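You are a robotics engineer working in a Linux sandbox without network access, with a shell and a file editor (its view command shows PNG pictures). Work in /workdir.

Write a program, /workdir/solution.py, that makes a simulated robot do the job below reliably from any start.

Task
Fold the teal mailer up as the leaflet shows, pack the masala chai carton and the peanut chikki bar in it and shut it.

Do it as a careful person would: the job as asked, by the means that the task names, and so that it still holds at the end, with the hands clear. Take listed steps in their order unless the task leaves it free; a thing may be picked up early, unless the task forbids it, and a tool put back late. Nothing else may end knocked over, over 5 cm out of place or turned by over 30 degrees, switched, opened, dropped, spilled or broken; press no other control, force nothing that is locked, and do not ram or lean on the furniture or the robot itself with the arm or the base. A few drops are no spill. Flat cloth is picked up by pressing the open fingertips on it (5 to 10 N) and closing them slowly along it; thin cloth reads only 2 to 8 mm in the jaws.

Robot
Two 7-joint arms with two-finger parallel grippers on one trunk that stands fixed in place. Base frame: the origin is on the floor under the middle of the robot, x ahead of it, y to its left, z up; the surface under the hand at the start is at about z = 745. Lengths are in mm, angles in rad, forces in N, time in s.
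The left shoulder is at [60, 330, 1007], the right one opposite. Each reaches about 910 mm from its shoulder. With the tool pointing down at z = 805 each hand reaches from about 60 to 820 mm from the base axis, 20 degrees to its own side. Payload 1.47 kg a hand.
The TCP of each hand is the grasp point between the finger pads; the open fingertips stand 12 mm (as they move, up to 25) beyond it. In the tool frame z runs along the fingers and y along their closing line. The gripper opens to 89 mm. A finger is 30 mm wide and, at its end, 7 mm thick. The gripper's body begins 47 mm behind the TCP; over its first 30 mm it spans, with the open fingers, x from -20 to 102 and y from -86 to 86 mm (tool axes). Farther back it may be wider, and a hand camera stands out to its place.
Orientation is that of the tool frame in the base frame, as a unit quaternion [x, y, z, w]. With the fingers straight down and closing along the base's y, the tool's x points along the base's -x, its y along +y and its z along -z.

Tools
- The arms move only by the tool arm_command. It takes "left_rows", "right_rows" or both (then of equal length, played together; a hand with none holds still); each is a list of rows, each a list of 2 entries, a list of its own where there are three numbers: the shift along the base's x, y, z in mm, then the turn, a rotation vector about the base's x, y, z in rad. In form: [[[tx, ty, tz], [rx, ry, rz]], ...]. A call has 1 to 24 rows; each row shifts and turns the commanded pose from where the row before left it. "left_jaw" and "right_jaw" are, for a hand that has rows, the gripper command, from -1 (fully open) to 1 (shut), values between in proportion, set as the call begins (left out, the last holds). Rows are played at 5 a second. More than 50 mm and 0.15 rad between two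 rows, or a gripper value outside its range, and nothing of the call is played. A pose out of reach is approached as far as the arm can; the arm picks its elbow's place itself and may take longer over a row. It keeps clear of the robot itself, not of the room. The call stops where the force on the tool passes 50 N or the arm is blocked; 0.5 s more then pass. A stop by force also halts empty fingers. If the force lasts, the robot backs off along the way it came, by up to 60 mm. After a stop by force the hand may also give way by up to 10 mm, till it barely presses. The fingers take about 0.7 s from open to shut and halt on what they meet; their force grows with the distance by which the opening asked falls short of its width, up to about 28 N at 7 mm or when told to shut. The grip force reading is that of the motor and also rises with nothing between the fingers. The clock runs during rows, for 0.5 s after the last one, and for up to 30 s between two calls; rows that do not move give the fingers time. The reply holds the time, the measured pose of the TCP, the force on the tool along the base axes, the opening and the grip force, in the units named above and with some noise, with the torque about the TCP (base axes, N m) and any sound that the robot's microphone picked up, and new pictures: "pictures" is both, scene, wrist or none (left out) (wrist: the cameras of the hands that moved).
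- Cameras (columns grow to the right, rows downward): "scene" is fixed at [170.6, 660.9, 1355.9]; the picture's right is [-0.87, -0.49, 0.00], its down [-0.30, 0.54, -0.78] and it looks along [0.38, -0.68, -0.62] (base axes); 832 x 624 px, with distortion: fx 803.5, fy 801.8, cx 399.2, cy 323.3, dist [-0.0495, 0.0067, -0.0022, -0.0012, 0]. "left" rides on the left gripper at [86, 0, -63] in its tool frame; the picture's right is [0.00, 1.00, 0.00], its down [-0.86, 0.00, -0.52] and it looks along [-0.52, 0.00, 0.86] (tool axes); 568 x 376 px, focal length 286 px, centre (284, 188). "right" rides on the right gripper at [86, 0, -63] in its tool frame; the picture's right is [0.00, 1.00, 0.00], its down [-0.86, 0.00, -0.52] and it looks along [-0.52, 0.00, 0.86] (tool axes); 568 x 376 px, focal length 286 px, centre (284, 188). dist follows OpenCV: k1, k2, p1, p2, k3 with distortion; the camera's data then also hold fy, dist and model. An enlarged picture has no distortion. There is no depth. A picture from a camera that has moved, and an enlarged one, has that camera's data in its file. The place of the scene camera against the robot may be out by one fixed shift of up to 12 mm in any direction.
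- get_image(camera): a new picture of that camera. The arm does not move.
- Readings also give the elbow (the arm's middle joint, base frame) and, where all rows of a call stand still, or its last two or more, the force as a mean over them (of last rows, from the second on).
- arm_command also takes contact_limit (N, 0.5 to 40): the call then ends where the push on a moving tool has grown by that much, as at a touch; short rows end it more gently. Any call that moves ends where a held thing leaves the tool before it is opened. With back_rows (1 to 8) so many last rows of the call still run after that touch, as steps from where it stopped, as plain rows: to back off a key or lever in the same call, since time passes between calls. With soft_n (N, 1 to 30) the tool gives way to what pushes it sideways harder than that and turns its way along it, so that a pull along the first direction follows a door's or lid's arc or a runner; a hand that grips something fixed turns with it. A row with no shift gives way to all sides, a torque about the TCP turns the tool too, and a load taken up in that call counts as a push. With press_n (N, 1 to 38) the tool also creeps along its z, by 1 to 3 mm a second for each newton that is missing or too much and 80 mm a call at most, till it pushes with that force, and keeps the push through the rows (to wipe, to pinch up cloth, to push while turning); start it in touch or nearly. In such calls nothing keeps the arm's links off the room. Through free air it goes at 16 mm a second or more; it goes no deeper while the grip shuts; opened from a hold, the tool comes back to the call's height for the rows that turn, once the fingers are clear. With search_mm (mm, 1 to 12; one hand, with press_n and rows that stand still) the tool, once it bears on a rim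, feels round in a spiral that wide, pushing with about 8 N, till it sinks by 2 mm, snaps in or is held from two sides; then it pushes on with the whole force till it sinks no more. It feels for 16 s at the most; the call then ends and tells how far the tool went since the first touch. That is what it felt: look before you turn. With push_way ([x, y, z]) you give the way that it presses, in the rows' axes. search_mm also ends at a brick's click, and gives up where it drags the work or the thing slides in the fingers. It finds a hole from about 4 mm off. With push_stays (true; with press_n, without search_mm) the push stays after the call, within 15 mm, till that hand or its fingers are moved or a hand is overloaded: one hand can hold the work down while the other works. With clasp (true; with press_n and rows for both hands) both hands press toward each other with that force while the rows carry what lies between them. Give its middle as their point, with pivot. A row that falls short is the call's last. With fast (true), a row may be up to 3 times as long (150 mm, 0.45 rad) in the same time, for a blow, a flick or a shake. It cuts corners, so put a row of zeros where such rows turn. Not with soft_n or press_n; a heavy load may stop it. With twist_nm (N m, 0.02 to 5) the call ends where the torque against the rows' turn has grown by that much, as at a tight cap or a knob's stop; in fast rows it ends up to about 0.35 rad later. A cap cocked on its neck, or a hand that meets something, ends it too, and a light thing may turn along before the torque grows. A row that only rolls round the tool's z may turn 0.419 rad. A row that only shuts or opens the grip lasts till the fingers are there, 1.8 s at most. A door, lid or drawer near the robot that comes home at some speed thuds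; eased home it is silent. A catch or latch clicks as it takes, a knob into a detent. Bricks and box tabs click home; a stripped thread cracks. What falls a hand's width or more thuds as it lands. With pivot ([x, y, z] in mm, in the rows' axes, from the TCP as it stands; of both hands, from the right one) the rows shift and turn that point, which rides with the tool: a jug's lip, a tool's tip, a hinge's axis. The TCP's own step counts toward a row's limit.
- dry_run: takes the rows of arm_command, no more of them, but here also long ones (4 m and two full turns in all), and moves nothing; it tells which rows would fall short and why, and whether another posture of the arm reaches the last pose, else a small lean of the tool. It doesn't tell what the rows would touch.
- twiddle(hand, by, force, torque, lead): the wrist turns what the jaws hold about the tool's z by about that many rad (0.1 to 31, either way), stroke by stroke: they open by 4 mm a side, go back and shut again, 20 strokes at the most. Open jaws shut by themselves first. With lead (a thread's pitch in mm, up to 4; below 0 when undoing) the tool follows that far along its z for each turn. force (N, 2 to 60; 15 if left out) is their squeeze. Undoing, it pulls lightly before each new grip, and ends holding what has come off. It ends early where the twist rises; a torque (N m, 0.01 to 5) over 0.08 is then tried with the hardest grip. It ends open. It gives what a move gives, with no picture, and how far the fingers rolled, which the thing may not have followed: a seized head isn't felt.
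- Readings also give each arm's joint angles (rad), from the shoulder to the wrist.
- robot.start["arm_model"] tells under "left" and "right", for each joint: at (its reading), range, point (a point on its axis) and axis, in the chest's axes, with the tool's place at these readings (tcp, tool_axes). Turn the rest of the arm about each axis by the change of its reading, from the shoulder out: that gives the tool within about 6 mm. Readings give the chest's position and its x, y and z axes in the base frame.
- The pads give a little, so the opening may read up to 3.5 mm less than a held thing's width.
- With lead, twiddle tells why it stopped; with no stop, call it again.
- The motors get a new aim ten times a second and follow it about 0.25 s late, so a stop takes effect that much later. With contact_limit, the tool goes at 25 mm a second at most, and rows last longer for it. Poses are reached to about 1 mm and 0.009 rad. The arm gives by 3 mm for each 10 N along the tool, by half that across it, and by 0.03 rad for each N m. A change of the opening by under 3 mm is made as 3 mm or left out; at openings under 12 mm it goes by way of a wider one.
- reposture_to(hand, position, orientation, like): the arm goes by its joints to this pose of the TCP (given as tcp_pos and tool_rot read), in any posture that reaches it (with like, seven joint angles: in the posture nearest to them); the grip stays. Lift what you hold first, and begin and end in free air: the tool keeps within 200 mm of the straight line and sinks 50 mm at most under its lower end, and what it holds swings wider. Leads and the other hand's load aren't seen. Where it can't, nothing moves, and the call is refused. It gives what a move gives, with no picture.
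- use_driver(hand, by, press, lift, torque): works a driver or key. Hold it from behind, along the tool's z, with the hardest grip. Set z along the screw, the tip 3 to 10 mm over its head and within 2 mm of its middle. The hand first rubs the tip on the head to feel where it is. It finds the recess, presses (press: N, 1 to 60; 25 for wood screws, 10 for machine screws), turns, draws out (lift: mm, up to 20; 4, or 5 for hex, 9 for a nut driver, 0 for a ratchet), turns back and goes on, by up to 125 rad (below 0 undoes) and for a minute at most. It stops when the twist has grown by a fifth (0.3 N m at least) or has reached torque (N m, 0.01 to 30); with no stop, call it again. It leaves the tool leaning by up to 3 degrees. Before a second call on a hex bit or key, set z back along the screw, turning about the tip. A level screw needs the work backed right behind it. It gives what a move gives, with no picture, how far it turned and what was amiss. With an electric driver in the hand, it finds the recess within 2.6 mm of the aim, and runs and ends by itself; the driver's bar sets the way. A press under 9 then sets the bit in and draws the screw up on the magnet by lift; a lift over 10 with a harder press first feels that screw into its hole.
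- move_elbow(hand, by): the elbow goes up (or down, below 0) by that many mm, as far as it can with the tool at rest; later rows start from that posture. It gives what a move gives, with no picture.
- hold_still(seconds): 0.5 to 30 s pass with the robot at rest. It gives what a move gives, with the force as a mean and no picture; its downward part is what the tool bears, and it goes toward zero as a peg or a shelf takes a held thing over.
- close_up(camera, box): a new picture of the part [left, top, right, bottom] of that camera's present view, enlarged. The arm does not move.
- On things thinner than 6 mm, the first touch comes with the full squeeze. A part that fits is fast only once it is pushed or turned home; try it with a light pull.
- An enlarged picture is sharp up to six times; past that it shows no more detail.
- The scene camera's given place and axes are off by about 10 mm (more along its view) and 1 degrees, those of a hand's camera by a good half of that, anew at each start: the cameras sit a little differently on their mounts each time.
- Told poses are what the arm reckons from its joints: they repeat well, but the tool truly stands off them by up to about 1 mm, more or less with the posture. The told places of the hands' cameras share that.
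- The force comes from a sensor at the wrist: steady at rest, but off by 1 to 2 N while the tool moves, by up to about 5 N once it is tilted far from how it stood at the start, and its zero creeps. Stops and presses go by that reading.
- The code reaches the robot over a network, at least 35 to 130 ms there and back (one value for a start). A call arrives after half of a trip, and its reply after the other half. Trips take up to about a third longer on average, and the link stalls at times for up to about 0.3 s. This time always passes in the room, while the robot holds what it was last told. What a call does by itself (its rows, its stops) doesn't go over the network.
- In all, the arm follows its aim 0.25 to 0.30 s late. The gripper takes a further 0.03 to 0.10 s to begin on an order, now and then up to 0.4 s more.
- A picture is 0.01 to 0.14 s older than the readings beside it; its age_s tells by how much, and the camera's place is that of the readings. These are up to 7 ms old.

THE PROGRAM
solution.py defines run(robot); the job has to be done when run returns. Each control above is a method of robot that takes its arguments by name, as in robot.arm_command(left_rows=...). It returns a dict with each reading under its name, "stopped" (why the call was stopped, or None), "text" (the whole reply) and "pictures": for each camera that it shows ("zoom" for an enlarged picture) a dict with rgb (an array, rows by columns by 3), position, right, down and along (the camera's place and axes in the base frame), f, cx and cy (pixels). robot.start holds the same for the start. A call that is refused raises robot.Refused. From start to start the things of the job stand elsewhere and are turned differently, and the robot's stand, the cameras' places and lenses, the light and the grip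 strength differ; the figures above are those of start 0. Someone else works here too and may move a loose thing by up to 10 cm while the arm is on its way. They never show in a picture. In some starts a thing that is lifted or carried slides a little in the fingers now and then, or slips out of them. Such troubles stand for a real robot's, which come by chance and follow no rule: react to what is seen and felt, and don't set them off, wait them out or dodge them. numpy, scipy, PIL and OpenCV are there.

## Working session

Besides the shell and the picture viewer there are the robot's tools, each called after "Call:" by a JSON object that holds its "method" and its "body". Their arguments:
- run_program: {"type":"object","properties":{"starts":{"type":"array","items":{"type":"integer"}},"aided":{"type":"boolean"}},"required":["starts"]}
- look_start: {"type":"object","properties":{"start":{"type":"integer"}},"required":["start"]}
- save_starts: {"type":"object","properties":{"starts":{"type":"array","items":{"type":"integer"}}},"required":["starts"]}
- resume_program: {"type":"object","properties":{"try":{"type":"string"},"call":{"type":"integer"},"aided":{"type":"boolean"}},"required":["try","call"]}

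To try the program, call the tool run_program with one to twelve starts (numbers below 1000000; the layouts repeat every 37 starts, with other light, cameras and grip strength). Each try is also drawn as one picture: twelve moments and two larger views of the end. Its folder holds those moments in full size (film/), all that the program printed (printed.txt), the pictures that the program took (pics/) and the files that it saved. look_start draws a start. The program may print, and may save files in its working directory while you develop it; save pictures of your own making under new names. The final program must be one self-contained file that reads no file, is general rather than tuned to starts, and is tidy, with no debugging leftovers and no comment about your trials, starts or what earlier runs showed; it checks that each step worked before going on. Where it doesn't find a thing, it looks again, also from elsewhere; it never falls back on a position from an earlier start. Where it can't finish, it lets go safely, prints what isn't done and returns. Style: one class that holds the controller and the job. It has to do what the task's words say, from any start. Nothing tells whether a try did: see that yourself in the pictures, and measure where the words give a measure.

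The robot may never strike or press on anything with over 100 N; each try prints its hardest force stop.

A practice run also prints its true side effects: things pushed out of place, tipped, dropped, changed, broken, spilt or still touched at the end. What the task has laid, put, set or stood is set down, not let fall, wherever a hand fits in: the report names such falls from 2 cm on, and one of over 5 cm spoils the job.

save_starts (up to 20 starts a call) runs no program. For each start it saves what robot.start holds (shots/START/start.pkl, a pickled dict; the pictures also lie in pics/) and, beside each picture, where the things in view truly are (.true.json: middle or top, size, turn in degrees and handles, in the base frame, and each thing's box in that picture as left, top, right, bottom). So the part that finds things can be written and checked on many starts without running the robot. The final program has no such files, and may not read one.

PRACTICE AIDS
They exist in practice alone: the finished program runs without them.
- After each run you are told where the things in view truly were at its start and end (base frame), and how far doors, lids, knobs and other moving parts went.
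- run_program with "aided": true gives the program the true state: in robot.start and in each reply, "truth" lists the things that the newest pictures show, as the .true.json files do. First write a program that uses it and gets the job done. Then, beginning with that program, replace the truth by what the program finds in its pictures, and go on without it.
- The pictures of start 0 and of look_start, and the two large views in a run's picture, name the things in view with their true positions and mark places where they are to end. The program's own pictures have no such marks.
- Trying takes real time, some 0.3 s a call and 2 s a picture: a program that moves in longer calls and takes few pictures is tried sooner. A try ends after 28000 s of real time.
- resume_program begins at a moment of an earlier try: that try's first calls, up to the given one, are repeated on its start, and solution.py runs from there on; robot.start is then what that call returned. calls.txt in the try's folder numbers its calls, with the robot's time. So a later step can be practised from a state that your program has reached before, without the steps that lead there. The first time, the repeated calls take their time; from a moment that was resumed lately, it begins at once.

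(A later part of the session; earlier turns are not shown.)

View /workdir/v/a.png

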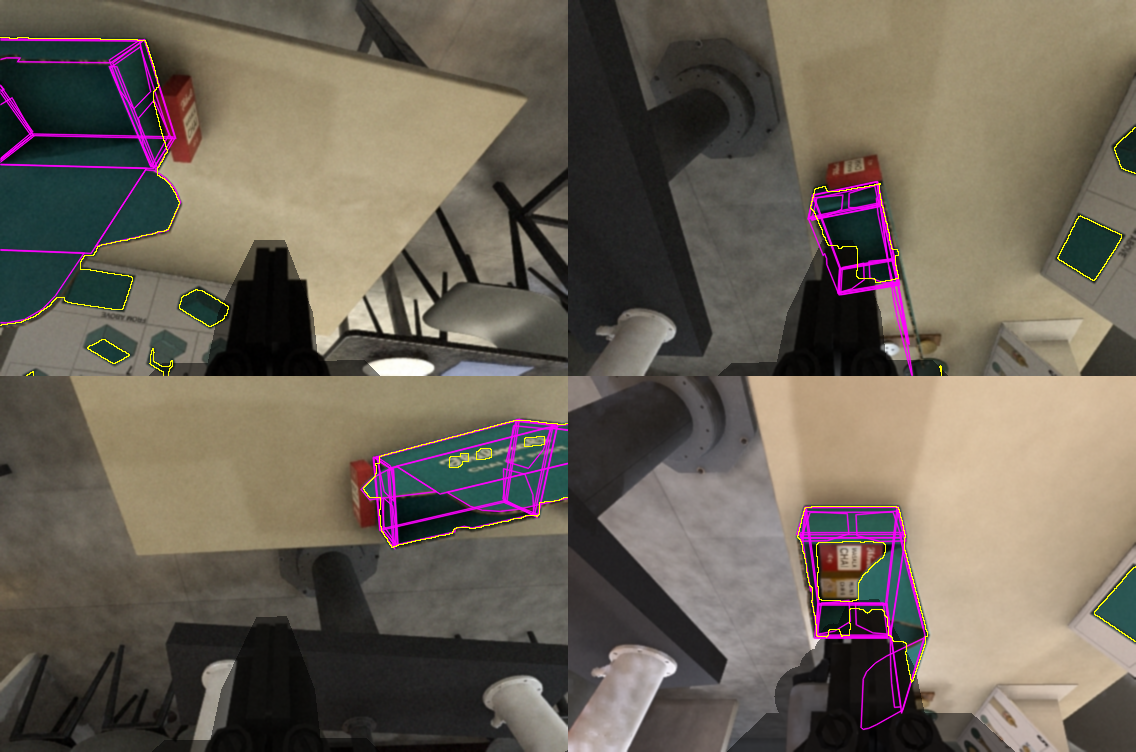

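```bash
cd /workdir && wc -l src/*.py && cat src/1head.py src/2motion.py
```

```text
  204 src/1head.py
  128 src/2motion.py
  170 src/3vision.py
   71 src/4things.py
  122 src/5arrange.py
  340 src/6fold.py
   94 src/7pack.py
   69 src/8job.py
   72 src/9dev.py
 1270 total
"""Fold a roll-end tuck-top mailer, pack two things in it and shut it.

One hand holds the card while the other folds it. A hand is named by its sign g
(+1 right, -1 left). Waypoints are written for the right hand in the mailer's frame
(origin under the middle of its floor, X to the right, Y toward the lid) and are
mirrored for the left one. A hand's pose is [x, y, z, azimuth of its camera, lean
toward x, lean toward y]. Lengths are in mm, angles in degrees, forces in N.
"""
import re

import cv2
import numpy as np
from scipy.ndimage import distance_transform_edt
from scipy.optimize import minimize
from scipy.spatial.transform import Rotation

HAND = {1: "right", -1: "left"}
TABLE_Z = 745.0
FULL_OPEN = 88.9
UP = np.array([0.0, 0.0, 1.0])
STILL = (np.zeros(3), np.zeros(3))

# Spots on the shut fingertips (tool x, y): away from the camera, toward it, outer face.
HEEL, TOE, PAD = (-14.7, 0), (14.7, 0), (0, 4)

# Where a hand presses the mailer to the table: place, azimuth, outward lean, fingertip spot, force.
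HOLDS = {
    "blank": ((30, 30, 3), 90, 33, PAD, 20),
    "back wall": ((70, 88, 3), 90, 33, PAD, 22),
    "side wall": ((162, 10, 3), 90, 33, PAD, 30),
    "floor": ((35, 0, 3), 0, 30, TOE, 28),
    "rim": ((90, -24, 66), 0, 15, TOE, 20),
}

# Width, length and height of what is packed, and its place along the mailer's X.
GOODS = {"masala chai carton": ((50, 80, 20), -24), "peanut chikki bar": ((42, 80, 17), 35)}

HALF_CARD = 1.4
BLANK_MIDDLE = 60j
EASY_PLACE = 480 + 0j
FINGER_CREEP = 0.12  # share of its way by which a finger that drags card creeps over it
FLAP_LEAN = 55
TABLE_CELL = 2.5
TABLE_GRID = np.arange(100, 1150, TABLE_CELL)[:, None] + 1j * np.arange(-750, 750, TABLE_CELL)


def mirrored(half):
    return half + [(-x, y) for x, y in half[::-1]]


def blank_panels():
    """Each panel of the flat blank: its parent, a point and the axis of its crease, its outline."""
    ear = [(90, 59.5), (141.5, 59.5), (141.5, 101), (117, 115), (90, 117.5)]
    panels = {
        "floor": (None, None, None, mirrored([(93.4, -56.5), (93.4, 56.5)])),
        "front": ("floor", (0, -56.5), (-1, 0), mirrored([(90, -56.5), (90, -119.5), (11, -119.5), (6, -110)])),
        "back": ("floor", (0, 56.5), (1, 0), mirrored([(90, 56.5), (90, 119.8)])),
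        "lid": ("back", (0, 119.8), (1, 0), mirrored([(82.3, 119.8), (82.3, 229.4)])),
        "flap": ("lid", (0, 229.4), (1, 0),
                 mirrored([(76.5, 229.4), (76.5, 265), (73.8, 275), (66.5, 282.3), (56.5, 285)])),
    }
    for g in HAND:
        sided = {
            "front ear": ("front", 90, [(x, -y) for x, y in ear]),
            "back ear": ("back", 90, ear),
            "outer": ("floor", 93.4, [(93.4, -56.5), (156.3, -56.5), (156.3, 56.5), (93.4, 56.5)]),
            "top": (("outer", g), 156.3, [(156.3, -53), (163.1, -53), (163.1, 53), (156.3, 53)]),
            "inner": (("top", g), 163.1, [(163.1, -52.5), (223.5, -50.5), (223.5, 50.5), (163.1, 52.5)]),
            "wing": ("lid", 82.3, [(82.3, 122.5), (92, 123.3), (102, 130), (112, 138), (124, 151),
                                   (135.5, 169.5), (135.5, 203.5), (82.3, 222.5)]),
        }
        for name, (parent, crease, outline) in sided.items():
            panels[name, g] = (parent, (g * crease, 0), (0, -g), [(g * x, y) for x, y in outline])
    return panels


PANELS = blank_panels()


def vec(*values):
    return np.array(values, float)


def sind(a):
    return np.sin(np.radians(a))


def cosd(a):
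    return np.cos(np.radians(a))


def cis(a):
    return np.exp(1j * np.radians(a))


def wrap(a):
    return (a + 180) % 360 - 180


def turn(x, y, z):
    """Rotation matrix of a rotation vector in degrees."""
    return cv2.Rodrigues(np.radians(vec(x, y, z)))[0]


def raised(places, z):
    """Points in space from places in the plane, given as complex numbers."""
    return np.stack(np.broadcast_arrays(np.real(places), np.imag(places), z), -1)


def tool_axes(azimuth, lean_x, lean_y):
    return turn(-lean_y, lean_x, 0) @ turn(0, 0, azimuth) @ np.diag([1.0, -1, -1])


def tool_angles(axes, near):
    """Azimuth and lean of a tool with these axes; of all equal azimuths the one next to near."""
    up = -axes[:, 2]
    slant = np.hypot(*up[:2])
    lean = up[:2] / max(slant, 1e-9) * np.degrees(np.arctan2(slant, up[2]))
    x = turn(-lean[1], lean[0], 0).T @ axes[:, 0]
    return np.r_[near + wrap(np.degrees(np.arctan2(x[1], x[0])) - near), lean]


def tip_length(opening):
    """How far the fingertips stand beyond the TCP; the fingers swing on links of 55 mm."""
    return np.sqrt(55 ** 2 - (opening / 2 - 9) ** 2) - 29.9


def on_wall(end, angle, up, x):
    """Point on the outside of the front (end -1) or back (end +1) wall."""
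    return vec(x, end * (56.5 + up * cosd(angle) + HALF_CARD * sind(angle)),
               HALF_CARD + up * sind(angle) - HALF_CARD * cosd(angle))


def on_lid(lid, along, flap=0, beyond=0, off=HALF_CARD):
    """Y and z of a point on the outside of the lid or, beyond its end, of the tuck flap."""
    return vec(56.5 - along * sind(lid) - beyond * sind(lid + flap) + off * cosd(lid + flap),
               64.7 + along * cosd(lid) + beyond * cosd(lid + flap) + off * sind(lid + flap))


def on_flap(lid, flap, beyond, off=HALF_CARD):
    return on_lid(lid, 109.6, flap, beyond, off)


def footprint(name, spot):
    """The corners of one of the goods that lies at x, y and turn."""
    width, length, _ = GOODS[name][0]
    return complex(*spot[:2]) + cis(spot[2]) * (vec(-1, 1, 1, -1) * width + 1j * vec(-1, -1, 1, 1) * length) / 2


def rim_points(outline, spacing):
    """Evenly spread points on an outline and their outward normals, as complex numbers."""
    corners = np.array([complex(*p) for p in outline])
    sides = np.roll(corners, -1) - corners
    outward = -1j * np.sign((corners.conj() * sides).imag.sum())
    points = []
    for corner, side in zip(corners, sides):
        count = max(1, round(abs(side) / spacing))
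        points += [(corner + side * (i + 0.5) / count, outward * side / abs(side)) for i in range(count)]
    return np.array(points).T


def both_faces(places):
    return np.vstack([raised(places, 0), raised(places, 2 * HALF_CARD)])


def sample(image, pixels):
    """Values of an image at a table of pixels; zero outside it."""
    return cv2.remap(image, np.clip(pixels, -9, 9999).astype(np.float32), None, cv2.INTER_LINEAR)


def grid_pixels(places):
    cells = (places - TABLE_GRID[0, 0]) / TABLE_CELL
    return np.stack([cells.imag, cells.real], -1)


def on_grid(image, places):
    """Values of a map of the table at these places."""
    return sample(image, grid_pixels(np.atleast_2d(places)))


RIMS = {name: rim_points(panel[3], 6) for name, panel in PANELS.items()}
CORNERS = {name: both_faces(np.array([complex(*p) for p in panel[3]])) for name, panel in PANELS.items()}


class MailerJob:
    """The controller and the job."""

    def __init__(self, robot):
        self.robot = robot
        self.reading = dict(robot.start)
        self.arm_model = robot.start["arm_model"]
        self.place = vec(0, 0, -90)  # x, y and turn of the mailer
        self.folds = {name: 0.0 for name in PANELS}
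        self.mount = {g: np.zeros(6) for g in HAND}  # shift and turn of each camera on its mount
        self.opening = {g: self.read(g, "opening") for g in HAND}
        self.aim = {g: self.measured(g) for g in HAND}
        self.aim_unsure = {g: False for g in HAND}
        self.holds = {}  # for a hand that holds the mailer: "pinch" or one of HOLDS
        self.goods = {}  # where the things to pack were last seen
        self.edge = None  # a point on the table's near edge, and the heading into the table
        self.room = None  # map of how far it is to anything but bare table
        self.clicks = 0
        self.in_work = []  # the folds that the present step may change

    # ------------------------------------------------------------------ readings

    def note(self, reply):
        self.reading.update(reply)
        self.clicks += sum(line.count("click") for line in reply["text"].split("\n") if line.startswith("heard"))

    def read(self, g, name):
        return np.array(self.reading[f"{HAND[g]}_{name}"], float)

    def measured(self, g):
        """The hand's pose; its azimuth is counted on through the range of the last joint."""
        tcp, axes = self.read(g, "tcp_pos"), Rotation.from_quat(self.read(g, "tool_rot")).as_matrix()
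        forearm = tcp - 200 * axes[:, 2] - self.read(g, "elbow")
        near = np.degrees(np.arctan2(forearm[1], forearm[0]) - g * self.read(g, "joint angles")[6])
        return np.r_[tcp, tool_angles(axes, near)]

    def on_hand(self, g, x=0, y=0, back=0):
        """A point given in tool axes from between the fingertips, in the base frame."""
        pose = self.measured(g)
        return pose[:3] + tool_axes(*pose[3:]) @ vec(x, y, tip_length(max(0, self.read(g, "opening"))) - back)

    def tip(self, g, spot=(0, 0)):
        """Where a spot of the fingertips is, in the terms of that hand's waypoints."""
        return self.to_mailer(self.on_hand(g, spot[0], g * spot[1])) * (g, 1, 1)

    @staticmethod
    def require(condition, otherwise):
        if not condition:
            raise RuntimeError(otherwise)

    # ------------------------------------------------------------------ moving

    def pose(self, g, tip, azimuth, lean=(0, 0), spot=(0, 0), pitch=0, opening=None):
        """The pose for a waypoint; with pitch, the hand is then turned about the mailer's X."""
        heading = (azimuth if g > 0 else 180 - azimuth) + wrap(self.place[2] + 90) - 90
        axes = tool_axes(heading - self.place[2], g * lean[0], lean[1])
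        axes = turn(0, 0, self.place[2]) @ turn(pitch, 0, 0) @ axes
        length = tip_length(self.opening[g] if opening is None else opening)
        tcp = self.to_base(vec(*tip) * (g, 1, 1)) - axes @ vec(spot[0], g * spot[1], length)
        return np.r_[tcp, tool_angles(axes, heading)]

    def send(self, rows, jaws=None, **options):
        """One call of arm_command. Tells why it ended early, if that was a touch or a lost hold."""
        for g, opening in (jaws or {}).items():
            options[f"{HAND[g]}_jaw"] = float(np.clip(1 - 2 * opening / FULL_OPEN, -1, 1))
            self.opening[g] = opening
        for g, steps in rows.items():
            options[f"{HAND[g]}_rows"] = np.array(steps).tolist()
        self.note(self.robot.arm_command(**options))
        stopped, text = self.reading["stopped"], self.reading["text"]
        if stopped or "press_n" in options or "now the measured one" in text or "out of reach" in text:
            for g in rows:
                self.aim[g], self.aim_unsure[g] = self.measured(g), True
        self.require(not re.search("would meet|passed its limit|blocked", text), f"the arm was stopped ({stopped})")
        return stopped

    def move(self, paths, step=45, turn_step=8, dwell=0, carrying=False, **options):
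        """Lead the hands through their lists of poses, in step with each other."""
        for g in paths:
            if self.aim_unsure[g] and np.linalg.norm(self.read(g, "wrist_force")) < 1.2:
                self.aim[g], self.aim_unsure[g] = self.measured(g), False
        length = max(map(len, paths.values()))
        goals = [np.array([poses[min(i, len(poses) - 1)] for poses in paths.values()]) for i in range(length + dwell)]
        while goals:
            track = [np.array([self.aim[g] for g in paths])]
            for goal in goals:
                way = (goal - track[-1]).reshape(-1, 2, 3)
                count = (np.linalg.norm(way, axis=2) / (step, turn_step)).max()
                track += list(np.linspace(track[-1], goal, max(1, int(np.ceil(count - 1e-6))) + 1)[1:])
            part = np.array(track[:25])
            rows = {}
            for g, poses in zip(paths, part.swapaxes(0, 1)):
                rows[g] = [(b[:3] - a[:3], Rotation.from_matrix(tool_axes(*b[3:]) @ tool_axes(*a[3:]).T).as_rotvec())
                           for a, b in zip(poses, poses[1:])]
                self.aim[g] = poses[-1]
            stopped = self.send(rows, **options)
            if stopped and (carrying or "held thing" not in stopped):
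                return stopped
            row = re.search(r"stopped in row (\d+)", self.reading["text"])
            goals = track[int(row[1]):] if stopped and row else track[25:]
        return None

    def path(self, g, *waypoints, opening=None, **options):
        if opening is not None:
            options["jaws"] = {g: opening}
        return self.move({g: [self.pose(g, *point, opening=opening) for point in waypoints]}, **options)

    def shift(self, g, *offsets, **options):
        """Move by offsets in the base frame, each counted from the present aim."""
        return self.move({g: [self.aim[g] + np.r_[offset, 0, 0, 0] for offset in offsets]}, **options)

    def jaw(self, g, opening, rows=2):
        self.send({g: [STILL] * rows}, {g: opening})

    def press(self, g, newtons, rows, way=-UP, **options):
        self.send({g: [STILL] * rows}, press_n=newtons, push_way=(way / np.linalg.norm(way)).tolist(), **options)

    def kinematics(self, g, joints):
        """The TCP, the tool's axes and the Jacobian (turns weighed by 200 mm) at these joint angles."""
        model = self.arm_model[HAND[g]]
        axes, origin, hinges = np.eye(3), np.zeros(3), []
        for point, axis, change in zip(model["point"], model["axis"], np.degrees(joints - model["at"])):
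            point, axis = axes @ point + origin, axes @ axis
            hinges.append((point, axis))
            spin = turn(*axis * change)
            axes, origin = spin @ axes, spin @ (origin - point) + point
        tcp, (points, directions) = axes @ model["tcp"] + origin, np.swapaxes(hinges, 0, 1)
        jacobian = np.c_[np.cross(directions, tcp - points), 200 * directions].T
        return tcp + self.reading["chest position"], axes @ np.transpose(model["tool_axes"]), jacobian

    def shoulder(self, g):
        return complex(*self.arm_model[HAND[g]]["point"][0][:2])

    def repose(self, g, pose):
        """Go to a pose in free air with the elbow up, over the line from the shoulder to the wrist."""
        heading = np.angle(complex(*pose[:2]) - self.shoulder(g))
        joints = vec(g * heading, 0, 0, 1.7, 0, 1.4, g * (heading - np.radians(pose[3])))
        for _ in range(40):
            tcp, axes, jacobian = self.kinematics(g, joints)
            miss = np.r_[pose[:3] - tcp, 200 * Rotation.from_matrix(tool_axes(*pose[3:]) @ axes.T).as_rotvec()]
            jacobian[:, 2] = 0
            change = jacobian.T @ np.linalg.solve(jacobian @ jacobian.T + 25 * np.eye(6), miss)
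            joints += change * 0.4 / max(0.4, abs(change).max())
        joints = np.clip(joints, *np.transpose(self.arm_model[HAND[g]]["range"]))
        self.note(self.robot.reposture_to(hand=HAND[g], position=pose[:3].tolist(), like=joints.tolist(),
                                          orientation=Rotation.from_matrix(tool_axes(*pose[3:])).as_quat().tolist()))
        self.aim[g], self.aim_unsure[g] = self.measured(g), True
```

```bash
cd /workdir && cat src/3vision.py
```

```text
    # ------------------------------------------------------------------ pictures

    def snap(self, g):
        """A picture from a hand's camera, with maps of what the robot hides, of what is teal and of cut card edges."""
        picture = self.robot.get_image(camera=HAND[g])["pictures"][HAND[g]]
        return self.view(g, picture)

    def view(self, g, picture):
        rgb = cv2.GaussianBlur(picture["rgb"].astype(np.float32), (0, 0), 0.8)
        view = dict(picture, g=g, rgb=rgb, axes=np.array([picture[k] for k in ("right", "down", "along")]))
        clear = self.clear_part(view)
        green = rgb[..., 1] - rgb[..., 0]
        teal = green > 0.13 * (rgb[..., 1] + rgb[..., 0]) + 4
        teal = cv2.morphologyEx(np.uint8(teal), cv2.MORPH_CLOSE, np.ones((7, 7)))
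        brown = cv2.morphologyEx(rgb[..., 0], cv2.MORPH_TOPHAT, np.ones((9, 9))) / (rgb[..., 0] + 20)
        view.update(clear=clear, green=green, teal=np.where(teal, np.float32(1), -clear),
                    cut_edges=cv2.GaussianBlur(brown * teal * clear, (0, 0), 1.5))
        return view

    def clear_part(self, view):
        """1 where the view is free, 0 on its hand's fingers and on the other hand and forearm."""
        g, clear = view["g"], np.ones(view["rgb"].shape[:2], np.float32)
        half = self.read(g, "opening") / 2
        for side in (1, -1):
            for profile in ([(-2, -2), (6, -2), (14, 30), (14, 55), (-2, 55)], [(-2, 44), (26, 44), (45, 70), (-half, 70)]):
                part = [self.on_hand(g, x, side * (half + y), back) for x in (-17, 17) for y, back in profile]
                cv2.fillConvexPoly(clear, cv2.convexHull(np.int32(self.project(view, np.array(part)))), 0)
        half = self.read(-g, "opening") / 2
        balls = [(0, side * y, back, radius) for side in (1, -1)
                 for y, back, radius in ((half, 6, 18), (half + 4, 28, 22), (half + 14, 52, 28), (32, 85, 36))]
        balls += [(86, 0, 100, 32), (45, 0, 115, 30)] + [(0, 0, back, 52) for back in range(120, 300, 30)]
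        balls = [(self.on_hand(-g, *ball[:3]), ball[3]) for ball in balls]
        balls += [(centre, 65) for centre in np.linspace(balls[-1][0], self.read(-g, "elbow"), 9)]
        for centre, radius in balls:
            ray = self.to_camera(view, centre)
            if ray[2] > max(radius, 0.5 * np.linalg.norm(ray)):
                size = view["f"] * radius * np.linalg.norm(ray) / ray[2] ** 2
                cv2.circle(clear, self.project(view, centre).astype(int).tolist(), int(size), 0, -1)
        return clear

    def to_camera(self, view, points):
        mount = self.mount[view["g"]]
        return ((points - view["position"]) @ view["axes"].T - mount[:3]) @ turn(*mount[3:])

    def project(self, view, points):
        rays = self.to_camera(view, points)
        return view["f"] * rays[..., :2] / np.maximum(rays[..., 2:], 5) + [view["cx"] - 0.5, view["cy"] - 0.5]

    def from_above(self, view, image, grid, height=0):
        """An image of a view, laid on a level grid of places at that height over the table."""
        return sample(image, self.project(view, raised(grid, TABLE_Z + height)))

    # ------------------------------------------------------------------ seeing the mailer

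    def to_base(self, points):
        return np.asarray(points, float) @ turn(0, 0, self.place[2]).T + vec(*self.place[:2], TABLE_Z)

    def to_mailer(self, points):
        return (points - vec(*self.place[:2], TABLE_Z)) @ turn(0, 0, self.place[2])

    def folded(self, points):
        """Where points of the flat blank's panels are now, in the base frame."""
        frames = {"floor": (turn(0, 0, self.place[2]), vec(*self.place[:2], TABLE_Z))}
        for name, (parent, crease, axis, _) in PANELS.items():
            if parent:
                axes, origin = frames[parent]
                bent = axes @ turn(axis[0] * self.folds[name], axis[1] * self.folds[name], 0)
                frames[name] = bent, origin + (axes - bent) @ vec(*crease, HALF_CARD)
        return [points[name] @ axes.T + origin for name, (axes, origin) in frames.items()]

    def rim(self, margin=0):
        return np.vstack(self.folded({name: both_faces(p + margin * n) for name, (p, n) in RIMS.items()}))

    def silhouette(self, view):
        mask = np.zeros(view["teal"].shape, np.float32)
        for corners in self.folded(CORNERS):
            for face in np.split(self.project(view, corners), 2):
                cv2.fillPoly(mask, [np.round(8 * face).astype(np.int32)], 1, shift=3)
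        return mask

    def match_edges(self, view, reach):
        """Rim points on the expected silhouette, their normals in the picture and where the teal
        really ends along these; then how many points were looked for."""
        pixels = self.project(view, self.rim())
        ahead = self.folded({name: both_faces(p + 1j * n) for name, (p, n) in RIMS.items()})
        normals = (self.project(view, np.vstack(ahead)) - pixels) @ [[0, 1], [-1, 0]]
        normals /= np.linalg.norm(normals, axis=1, keepdims=True) + 1e-9

        def across(image, steps):
            return sample(image, pixels[:, None] + np.asarray(steps)[:, None] * normals[:, None])

        sides = across(self.silhouette(view), [-5, -3, -1.4, 1.4, 3, 5])
        behind, before = sides[:, :3].max(1) > 0.4, sides[:, 3:].max(1) > 0.4
        normals[before] *= -1
        sought = (behind != before) & (across(view["clear"], [-4, 4]).min(1) > 0.99)
        steps = np.arange(-reach - 3, reach + 4)
        teal, green = across(view["teal"], steps), across(view["green"], steps)
        ends = (teal[:, 1:-5] > 0.5) & (teal[:, 5:-1] < -0.9)
        drop = green[:, :-2] - green[:, 2:]
        strength = ends * drop[:, 2:-2] / (1 + (steps[3:-3] / reach) ** 2)
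        found = np.flatnonzero(sought & (strength.max(1) > 0))
        window = strength[found].argmax(1)[:, None] + np.arange(5)
        weights = np.maximum(drop[found[:, None], window], 0) ** 2
        offsets = (weights * steps[window + 1]).sum(1) / weights.sum(1)
        return found, normals[found], (pixels * normals).sum(1)[found] + offsets, sought.sum()

    def fit(self, views, calibrate=False):
        """Fit the mailer's place and folds (and the cameras' mounts) to its outline in the views.
        Tells whether the outline was found and fixes the place."""
        names = [name for name in PANELS if self.folds[name]]
        slack = [5 if name in ("front", "back", "lid", "flap") or name[0] == "wing" else 3 for name in names]
        slack = np.r_[30, 30, 10, slack, [5, 5, 5, 0.6, 0.6, 0.6] * 2 * calibrate]
        prior = np.r_[self.place, [self.folds[name] for name in names], self.mount[1], self.mount[-1]]

        def misses(change, matches):
            state = prior.copy()
            state[:len(slack)] += change * slack
            self.place, self.mount = state[:3], {1: state[-12:-6], -1: state[-6:]}
            self.folds.update(zip(names, state[3:]))
            rim = self.rim()
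            return np.concatenate([(self.project(view, rim[found]) * normals).sum(1) - ends
                                   for view, (found, normals, ends, _) in zip(views, matches)])

        change, unit = np.zeros(len(slack)), np.eye(len(slack))
        for reach in (24, 16, 10, 6, 4, 3):
            matches = [self.match_edges(view, reach) for view in views]
            miss = misses(change, matches)
            slopes = np.array([misses(change + 1e-3 * e, matches) - miss for e in unit]).T / 1e-3
            step = np.zeros(len(slack))
            for _ in range(5):
                weights = 0.25 / (1 + ((miss + slopes @ step) / (reach / 4)) ** 2)
                information = slopes.T * weights @ slopes + unit
                step = -np.linalg.solve(information, slopes.T @ (weights * miss) + change)
            change += step
            miss = misses(change, matches)
        self.agreement = (abs(miss) < 1.5).sum() / max(60, sum(match[3] for match in matches))
        self.doubt = (np.sqrt(np.diag(np.linalg.inv(information))) * slack)[:3]
        return self.agreement > 0.6 and self.doubt.max() < 1.5

    def search(self, views, turns):
        """Set the mailer's place to where on the table, at one of these turns, most of it is teal."""
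        cell, border, layer = 5, 60, 15
        grid = np.arange(0, 1150, cell)[:, None] + 1j * np.arange(-800, 800, cell)
        points = self.to_mailer(self.rim(-4))[::3]
        levels = np.round(points[:, 2] / layer).astype(int)
        teal = {level: sum(self.from_above(view, view["teal"], grid, level * layer) for view in views)
                for level in set(levels)}
        inner = grid[border:-border, border:-border]
        best = -np.inf
        for angle in turns:
            cells = np.round(points @ turn(0, 0, angle).T / cell).astype(int) + border
            score = sum(teal[level][i:i + inner.shape[0], j:j + inner.shape[1]]
                        for level, (i, j, _) in zip(levels, cells))
            if score.max() > best:
                best, spot = score.max(), inner.flat[score.argmax()]
                self.place = vec(spot.real, spot.imag, angle)

    def scan_fold(self, views, name):
        """Set a fold to the angle that explains the views best; in doubt it stays as expected."""
        expected, scores = self.folds[name], {}
        middles = {panel: raised(points, HALF_CARD) for panel, (points, _) in RIMS.items()}
        for angle in [expected, *range(-15, 130, 3)]:
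            self.folds[name] = angle
            rim = self.folded(middles)[list(PANELS).index(name)]
            scores[angle] = -4 * min(abs(angle - expected), 25)
            for view in views:
                scores[angle] += (self.silhouette(view) * view["teal"]).sum()
                scores[angle] += 150 * sample(view["cut_edges"], self.project(view, rim)[None]).sum()
        self.folds[name] = max(scores, key=scores.get)
```

```bash
cd /workdir && cat src/6fold.py
```

```text
    # ------------------------------------------------------------------ looking and holding

    @staticmethod
    def lookout(azimuth):
        """A waypoint above and beside the mailer from which the hand's camera sees it."""
        return (145 + 30 * cosd(azimuth), 10 + 80 * sind(azimuth), 235), azimuth, \
            (12 * max(0, cosd(azimuth)), 12 * min(0, sind(azimuth)))

    def park(self, g, azimuth):
        """Bring a free hand to its lookout, with the elbow up."""
        self.release(g)
        goal = self.pose(g, *self.lookout(azimuth), opening=0)
        self.move({g: [np.r_[goal[:3], self.aim[g][3] + np.clip(goal[3] - self.aim[g][3], -30, 30), goal[4:]]]},
                  jaws={g: 0})
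        if abs(goal[3] - self.aim[g][3]) > 1 or abs(self.read(g, "joint angles")[2]) > 0.35:
            self.repose(g, goal)

    def track(self, views):
        """Bring the mailer's place and folds up to date; tells whether it was found."""
        expected = dict(self.folds)
        self.fit(views)
        self.folds.update(expected)
        for name in self.in_work:
            self.scan_fold(views, name)
        if self.fit(views):
            return True
        self.folds.update(expected)
        return False

    def look(self, g, azimuth=255):
        """Find the mailer from the lookout; if it is not where it was, also from higher up."""
        self.park(g, azimuth)
        place, views = self.place.copy(), [self.snap(g)]
        if self.track(views):
            return
        for other in (0, 90):
            self.place = place
            self.repose(g, self.pose(g, (150, 40 * sind(other), 330), other))
            views.append(self.snap(g))
            self.search(views, place[2] + np.arange(-60, 61, 3))
            if self.track(views):
                self.park(g, azimuth)
                return
        self.place = place
        raise RuntimeError("the mailer cannot be made out")

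    def push_way(self, g):
        """Down and, on flat card, a little toward the shoulder, so that the arm does not give sideways."""
        inward = self.shoulder(g) - complex(*self.aim[g][:2])
        return raised(0.35 * (self.holds[g] != "rim") * inward / abs(inward), -1)

    def hold(self, g, where):
        """Press the mailer to the table with the shut fingers, leaning out of the other hand's way."""
        (x, y, z), azimuth, lean, spot, newtons = HOLDS[where]
        self.release(g)
        tips = [(x + 50, y, 115), (x + 12, y, z + 30), (x + 12, y, z + 30), (x, y, z + 4)]
        self.path(g, *[(tip, azimuth, (lean, 0), spot) for tip in tips])
        self.holds[g] = where
        self.press(g, newtons, 8, self.push_way(g), push_stays=True)
        self.require(abs(self.tip(g, spot)[2] - z) < 4, "the holding finger missed its place")

    def steady(self, g, where, azimuth=255):
        """Have the other hand hold the mailer there, unless it does already, and look with this one."""
        if self.holds.get(-g) != where:
            self.park(g, azimuth)
            self.look(-g, HOLDS[where][1])
            self.hold(-g, where)
            self.look(g, azimuth)
            place, _, _, spot, _ = HOLDS[where]
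            self.require(np.linalg.norm(self.tip(-g, spot) - place) < 12, "the mailer has moved")

    def pinch(self, g):
        """Take the front wall between the fingers."""
        self.release(g)
        self.path(g, ((110, -61, 125), 180, (30, 0)), *[((75, -61, 80), 180, (30, 0))] * 3,
                  ((45, -59, 24), 180, (30, 0)), opening=40, dwell=1)
        self.holds[g] = "pinch"
        self.path(g, ((45, -56.5, 24), 180, (30, 0)), opening=0, dwell=3)
        self.require(1 < self.read(g, "opening") < 6, "the front wall is not in the fingers")

    def release(self, g):
        back = -tool_axes(*self.aim[g][3:])[:, 2]
        if self.holds.get(g) == "pinch":
            del self.holds[g]
            self.jaw(g, 30)
            self.shift(g, 75 * back)
        elif g in self.holds:
            off = -12 * self.push_way(g)
            del self.holds[g]
            self.aim[g], self.aim_unsure[g] = self.measured(g), False
            self.shift(g, off, off + 40 * (back + UP))
            self.aim_unsure[g] = True

    # ------------------------------------------------------------------ folding the box

    def fold_front(self, g):
        """Lift the front wall from under the table's edge and crease it well past upright."""
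        def against(a, lean):
            return on_wall(-1, a, 53, 40), 90, (0, -lean), TOE

        if self.folds["front"] < 20:
            self.arrange_blank()
        self.steady(g, "blank", 90)
        under = vec(0, 0.5, -0.866)
        tips = [(40, -140, 80), (40, -128, 25), (40, -128, -26), (40, -108, -26)]
        tips += [on_wall(-1, a, 63, 40) + under * depth
                 for a, depth in [(0, 23), (8, 22), (16, 20), (28, 18), (42, 16), (60, 13)]]
        if self.folds["front"] >= 20:
            tips = [(40, -140, 80), (40, -135, 12)] + tips[-3:]
        else:
            self.require(self.inside_edge(complex(*self.to_base((40, -119.5, 0))[:2])) < -24, "the blank has moved")
        self.path(g, *[(tip, 90, (0, -30), TOE) for tip in tips[:2]])
        self.path(g, *[(tip, 90, (0, -30), TOE) for tip in tips[2:]], step=25)
        self.folds["front"] = 84
        self.path(g, against(75, 28), against(90, 25), against(110, 20), against(122, 15))
        self.path(g, against(136, 12), against(150, 10), step=3, dwell=20)
        self.path(g, against(125, 8), against(100, 8), against(70, 8), ((55, -110, 100), 90))
        self.folds["front ear", 1] = self.folds["front ear", -1] = -10
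        self.look(g, 70)
        self.require(self.folds["front"] > 72, "the front wall does not stand")

    def crease_back(self, g):
        """Hold the back wall down and raise the floor by the front wall; laid down again, the
        floor leaves the back wall and the lid slanting off the table."""
        def lifted(a):
            pitch = 0.72 * a
            tip = 45, 56.5 - 113 * cosd(a) + 22.6 * sind(pitch), HALF_CARD + 113 * sind(a) + 22.6 * cosd(pitch)
            return tip, 180, (30, 0), (0, 0), -pitch

        if self.folds["back"] > 20:
            return
        if -g in self.holds:
            self.hold(-g, "back wall")
        self.steady(g, "back wall", 90)
        self.pinch(g)
        self.path(g, *map(lifted, range(0, 61, 10)), dwell=20)
        self.path(g, *map(lifted, (50, 40, 30)))
        self.folds["back"] = 26
        self.release(-g)
        self.path(-g, ((210, 40, 115), 90, (33, 0), PAD))
        self.place = self.roomy_place()
        self.path(g, *map(lifted, (30, 20, 10, 5)), step=15)
        self.path(g, lifted(0), contact_limit=6)
        self.hold(-g, "side wall")
        self.look(g)
        self.require(self.folds["back"] > 20, "the back wall did not rise")

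    def fold_back(self, g):
        """Push the lid up from behind its wing, then crease the back wall well past upright."""
        def behind(a, up, x, lower=0, lean=32):
            return on_wall(1, a, up, x) - lower * UP, 270, (lean, 0), TOE

        self.steady(g, "side wall")
        self.path(g, ((185, 60, 130), 270, (25, 0)), *[(tip, 270, (25, 0), TOE) for tip in
                                                       [(175, 215, 80), (108, 228, 50), (100, 225, 15)]])
        self.path(g, behind(20, 158, 84, 40, 25), behind(27, 157, 86, 36, 25), behind(35, 156, 88, 32, 27),
                  behind(45, 156, 90, 27, 30), behind(60, 156, 93, 22, 30), step=25)
        self.folds["back"] = 88
        self.path(g, behind(75, 157, 93, 22, 30), behind(90, 132, 98), behind(105, 128, 98), behind(120, 120, 90),
                  step=25)
        self.path(g, behind(130, 100, 76), behind(138, 75, 68), behind(142, 58, 62), behind(147, 54, 60), step=8, dwell=36)
        self.path(g, behind(140, 60, 64), behind(134, 80, 70), behind(128, 100, 80), behind(118, 122, 95),
                  behind(100, 128, 100), behind(85, 130, 103), behind(68, 130, 108),
                  ((200, 110, 130), 270, (32, 0)), ((200, 0, 140), 270, (20, 0)), step=25)
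        self.folds["back ear", 1] = self.folds["back ear", -1] = -14
        self.look(g)
        self.require(self.folds["back"] > 78, "the back wall does not stand")

    def fold_ear(self, g, end):
        """Sweep an ear of the front (end -1) or back wall inward, almost flat on its wall."""
        def against(a, z, lean):
            along, normal = vec(cosd(a), -end * sind(a), 0), vec(-sind(a), -end * cosd(a), 0)
            touch = vec(90, end * (56.5 + 0.15 * z), z) + 39 * along - HALF_CARD * normal
            return touch - np.clip(normal * (4, 3, 0), -1, 1) * (5, 14.7, 0), 270, lean

        name = "back ear" if end > 0 else "front ear", g
        self.steady(g, "floor")
        if end > 0:
            approach = [((190, 20, 85), (35, -8)), ((185, 115, 55), (52, -8)), ((170, 120, 40), (52, -10)),
                        ((131, 120, 30), (54, -14)), ((131, 100, 30), (54, -18))]
            sweep = [((130, 60, 29), 270, (54, -18)), ((127, 36, 26), 270, (53, -18)), ((121, 25, 22), 270, (50, -15)),
                     ((114, 16, 20), 270, (46, -12)), ((97, 8, 15), 270, (33, -10)),
                     against(115, 12, (20, -8)), against(140, 10, (12, -8)), against(163, 9, (10, -8))]
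        else:
            approach = [(tip, (15, 0)) for tip in [(170, -104, 70), (160, -106, 24), (126, -106, 20)]]
            sweep = [against(a, z, (lean, 0)) for a, z, lean in
                     [(-20, 18, 15), (15, 16, 15), (45, 16, 15), (70, 16, 12), (90, 16, 10),
                      (115, 14, 10), (140, 11, 10), (163, 10, 10)]]
        self.path(g, *[(tip, 270, lean) for tip, lean in approach])
        self.folds[name] = 91
        self.path(g, *sweep, step=12, turn_step=4, dwell=15)
        self.path(g, against(140, 12, (10, -3)), against(115, 16, (12, -3)), against(90, 22, (15, -3)),
                  ((125, 0, 50), 270, (20, -3)), ((150, -5, 85), 270, (20, 0)), step=25)
        self.look(g)
        self.require(self.folds[name] > 78, "the ear still stands out")

    def fold_side(self, g):
        """Raise an outer side wall, roll its inner wall down over the ears and click the tabs in."""
        if self.holds.get(-g) != "pinch":
            self.park(g, 255)
            self.look(-g)
            self.pinch(-g)
        if self.folds["back"] < 85:
            self.straighten_back(g)
        self.look(g)
        self.raise_side(g)
        self.lock_side(g)

    def straighten_back(self, g):
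        self.path(g, *[(tip, 270, (32, 0)) for tip in [(200, 20, 140), (195, 135, 130), (110, 135, 130)]],
                  *[(on_wall(1, a, 130, 100), 270, (32, 0), TOE) for a in (65, 80, 97)], step=35, dwell=3)
        self.path(g, (on_wall(1, 72, 130, 100), 270, (32, 0), TOE), ((200, 115, 130), 270, (32, 0)),
                  ((200, 0, 140), 270, (20, 0)))
        self.folds.update(back=87, front=90)

    def raise_side(self, g):
        """Rock the box to lift the side off the table, get under it and push it up and over."""
        pivot, tilt = (95, 11) if self.folds["outer", -g] > 45 else (200, 9)

        def rocked(part):
            a, arm = part * tilt, pivot - 45
            tip = pivot - arm * cosd(a) + 24 * sind(a), -56.5, arm * sind(a) + 24 * cosd(a)
            return self.pose(-g, tip, 180, (30 + a, 0))

        def beside(x, z, lean, spot=(0, 0)):
            return (x, -3, z), 270, (lean, 0), spot

        def outside(a, up, lean, spot):
            return beside(93.4 + up * cosd(a) + HALF_CARD * sind(a), HALF_CARD + up * sind(a), lean, spot)

        def low(*places):
            return [self.pose(g, *beside(x, z, 45)) for x, z in places]

        self.path(g, beside(235, 140, 30))
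        self.move({g: low((245, 80), (250, 65), (238, 28)), -g: [rocked(0), rocked(1)]}, dwell=1)
        self.move({g: low((212, 28), (210, 30), (206, 35), (199, 42)),
                   -g: [rocked(part) for part in (1, 0.67, 0.33, 0)]}, step=8)
        self.path(g, outside(32, 108, 45, PAD), outside(45, 108, 42, PAD), outside(60, 110, 35, PAD),
                  outside(75, 112, 28, PAD), step=20)
        finger = (0, 27)
        self.path(g, outside(77, 112, 25, finger), opening=46, step=12)
        self.path(g, *[beside(*place, finger) for place in
                       [(95, 113, 20), (80, 112, 18), (62, 100, 15), (52, 84, 10), (48, 66, 6)]], step=10)
        self.path(g, beside(47, 52, 3, finger), beside(46, 38, 0, finger), step=7)

    def lock_side(self, g):
        """Squeeze the inner wall to the outer one, then press on their top with the palm."""
        clicks = self.clicks
        for opening, z in [(38, 28), (32, 16), (32, 8), (20, 8), (0, 8)]:
            width = max(opening, 10)
            self.move({g: [self.pose(g, (95.3 - width / 2, -3, z), 270, opening=width)]}, jaws={g: opening},
                      step=6, dwell=2 if opening else 8)
        self.folds.update({("outer", g): 90, ("top", g): 93, ("inner", g): 86})
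        self.jaw(g, 16)
        self.path(g, ((89, -3, 12), 270), ((89, 8, 20), 270, (0, -15)), ((89, 22, 25), 270, (0, -30)), step=12, dwell=1)
        self.press(g, 7, 6)
        self.press(g, 7, 4, jaws={g: 0})
        self.press(g, 12, 3, jaws={g: 16})
        self.press(g, 36, 10)
        self.shift(g, turn(0, 0, self.place[2]) @ (0, -3, 10))
        self.path(g, ((89, 0, 80), 270, (0, -20)), ((100, -15, 110), 270, (0, -5)), opening=26)
        self.look(g)
        self.require(self.clicks > clicks and self.folds["outer", g] > 80, "the tabs did not click in")

    # ------------------------------------------------------------------ shutting it

    def fold_flap(self, g):
        """Take the tuck flap by its corner and turn it about its crease, the lid staying upright."""
        def corner(pitch, lid=0, out=0):
            tip = 45 + out * sind(FLAP_LEAN), *on_flap(lid, pitch - lid, 24 + out * cosd(FLAP_LEAN), 0)
            return tip, 0, (FLAP_LEAN, 0), (0, 0), pitch

        self.steady(g, "rim", 0)
        first = max(0, self.folds["flap"])
        self.path(g, corner(first, out=75), corner(first, out=65), corner(first), opening=70, dwell=1)
        self.path(g, corner(first), opening=0, dwell=4)
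        self.require(1 < self.read(g, "opening") < 6, "the tuck flap is not in the fingers")
        self.folds["flap"] = 65
        self.path(g, *[corner(a, -a / 11) for a in np.linspace(first, 110, 12)], turn_step=7, dwell=15)
        self.path(g, corner(100, -7), corner(90, -4), corner(80, -2), corner(72), turn_step=7)
        self.jaw(g, 36)
        self.path(g, corner(72, out=50), corner(60, out=70), corner(30, out=110), turn_step=7)
        self.look(g, 0)
        self.require(self.folds["flap"] > 50, "the tuck flap is not folded")

    def fold_wing(self, g):
        """Sweep a lid wing forward, almost flat on the lid."""
        def against(a, lean, lid=5, out=43):
            y, z = on_lid(lid, 52, off=0)
            y += HALF_CARD * cosd(a) - out * sind(a) + 4.2 * np.clip(3 * cosd(a), -1, 1)
            return (82.3 + out * cosd(a) + HALF_CARD * sind(a), y, z), 0, lean, HEEL

        self.steady(g, "rim", 0)
        self.path(g, ((190, 80, 160), 0, (45, 0)), ((160, 85, 125), 0, (45, 0), HEEL), ((125, 85, 117), 0, (45, 0), HEEL))
        self.folds["wing", g] = 94
        self.path(g, *[against(a, (45, 0), 10) for a in (0, 25, 50, 70, 90)], against(115, (45, -8)),
                  against(140, (42, -16), 2), against(160, (40, -22), 0), against(175, (40, -24), -3), step=12, dwell=20)
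        self.path(g, against(150, (42, -20)), against(120, (45, -10)), against(90, (45, 0)),
                  against(60, (45, 0), out=50), ((170, -20, 140), 0, (35, 0)), step=20)
        self.look(g, 0)
        self.require(self.folds["wing", g] > 80, "the wing is not folded")

    def lower_lid(self, g):
        """Crease the lid by pushing it down till the tuck flap is just above the front wall."""
        def behind(a, off=HALF_CARD):
            return (28, *on_lid(a, 95, off=off) + (4.2, 0)), 0

        self.steady(g, "rim", 0)
        self.path(g, ((110, 85, 215), 0, (5, 0)), ((28, 88, 200), 0), behind(0, 28))
        self.folds["lid"] = 32
        self.path(g, *map(behind, (0, 20, 40, 52, 62)), step=20, dwell=20)
        self.path(g, behind(45), behind(30), ((60, 10, 205), 0))
        self.look(g, 0)
        self.require(self.folds["lid"] > 22, "the lid did not come down")

    def tuck_lid(self, g):
        """Lead the tuck flap behind the front wall with a fingertip, then press the lid home."""
        def against(lid, flap, off=HALF_CARD):
            corner = 4.2 * np.clip((lid + flap - 125) / 15, -1, 1) * vec(cosd(35), sind(35))
            return (28, *on_flap(lid, flap, 36, off) - corner), 0, (0, -35)

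        self.steady(g, "rim", 0)
        lid, flap = self.folds["lid"] + self.folds["back"] - 90, self.folds["flap"]
        if lid < 62:
            self.path(g, ((40, -30, 205), 0, (0, -15)), against(lid, flap, 25), against(lid, flap))
            self.path(g, against(lid + 4, 85), against(min(lid + 10, 50), 105), against(52, 110), against(58, 110),
                      against(64, 109), against(69, 106), step=10, dwell=20)
            self.path(g, against(69, 106, 12), ((28, -72, 110), 0, (0, -25)), ((60, -60, 170), 0, (0, -10)))
            self.folds.update(lid=69, flap=102)
            self.look(g, 0)
            self.require(self.folds["lid"] > 60 and self.folds["flap"] > 92, "the tuck flap is not in the box")
        self.path(g, ((28, -40, 140), 0, (0, -10)))
        self.folds.update(lid=91, flap=88)
        self.path(g, ((28, -42, 85), 0, (0, -10)), ((28, -44, 70), 0, (0, -10)), step=8, contact_limit=14)
        self.press(g, 9, 20)
        height = self.tip(g)[2]
        self.shift(g, 60 * UP)
        self.look(g, 0)
        self.require(height < 67 and self.folds["lid"] > 85, "the lid is not home")
```

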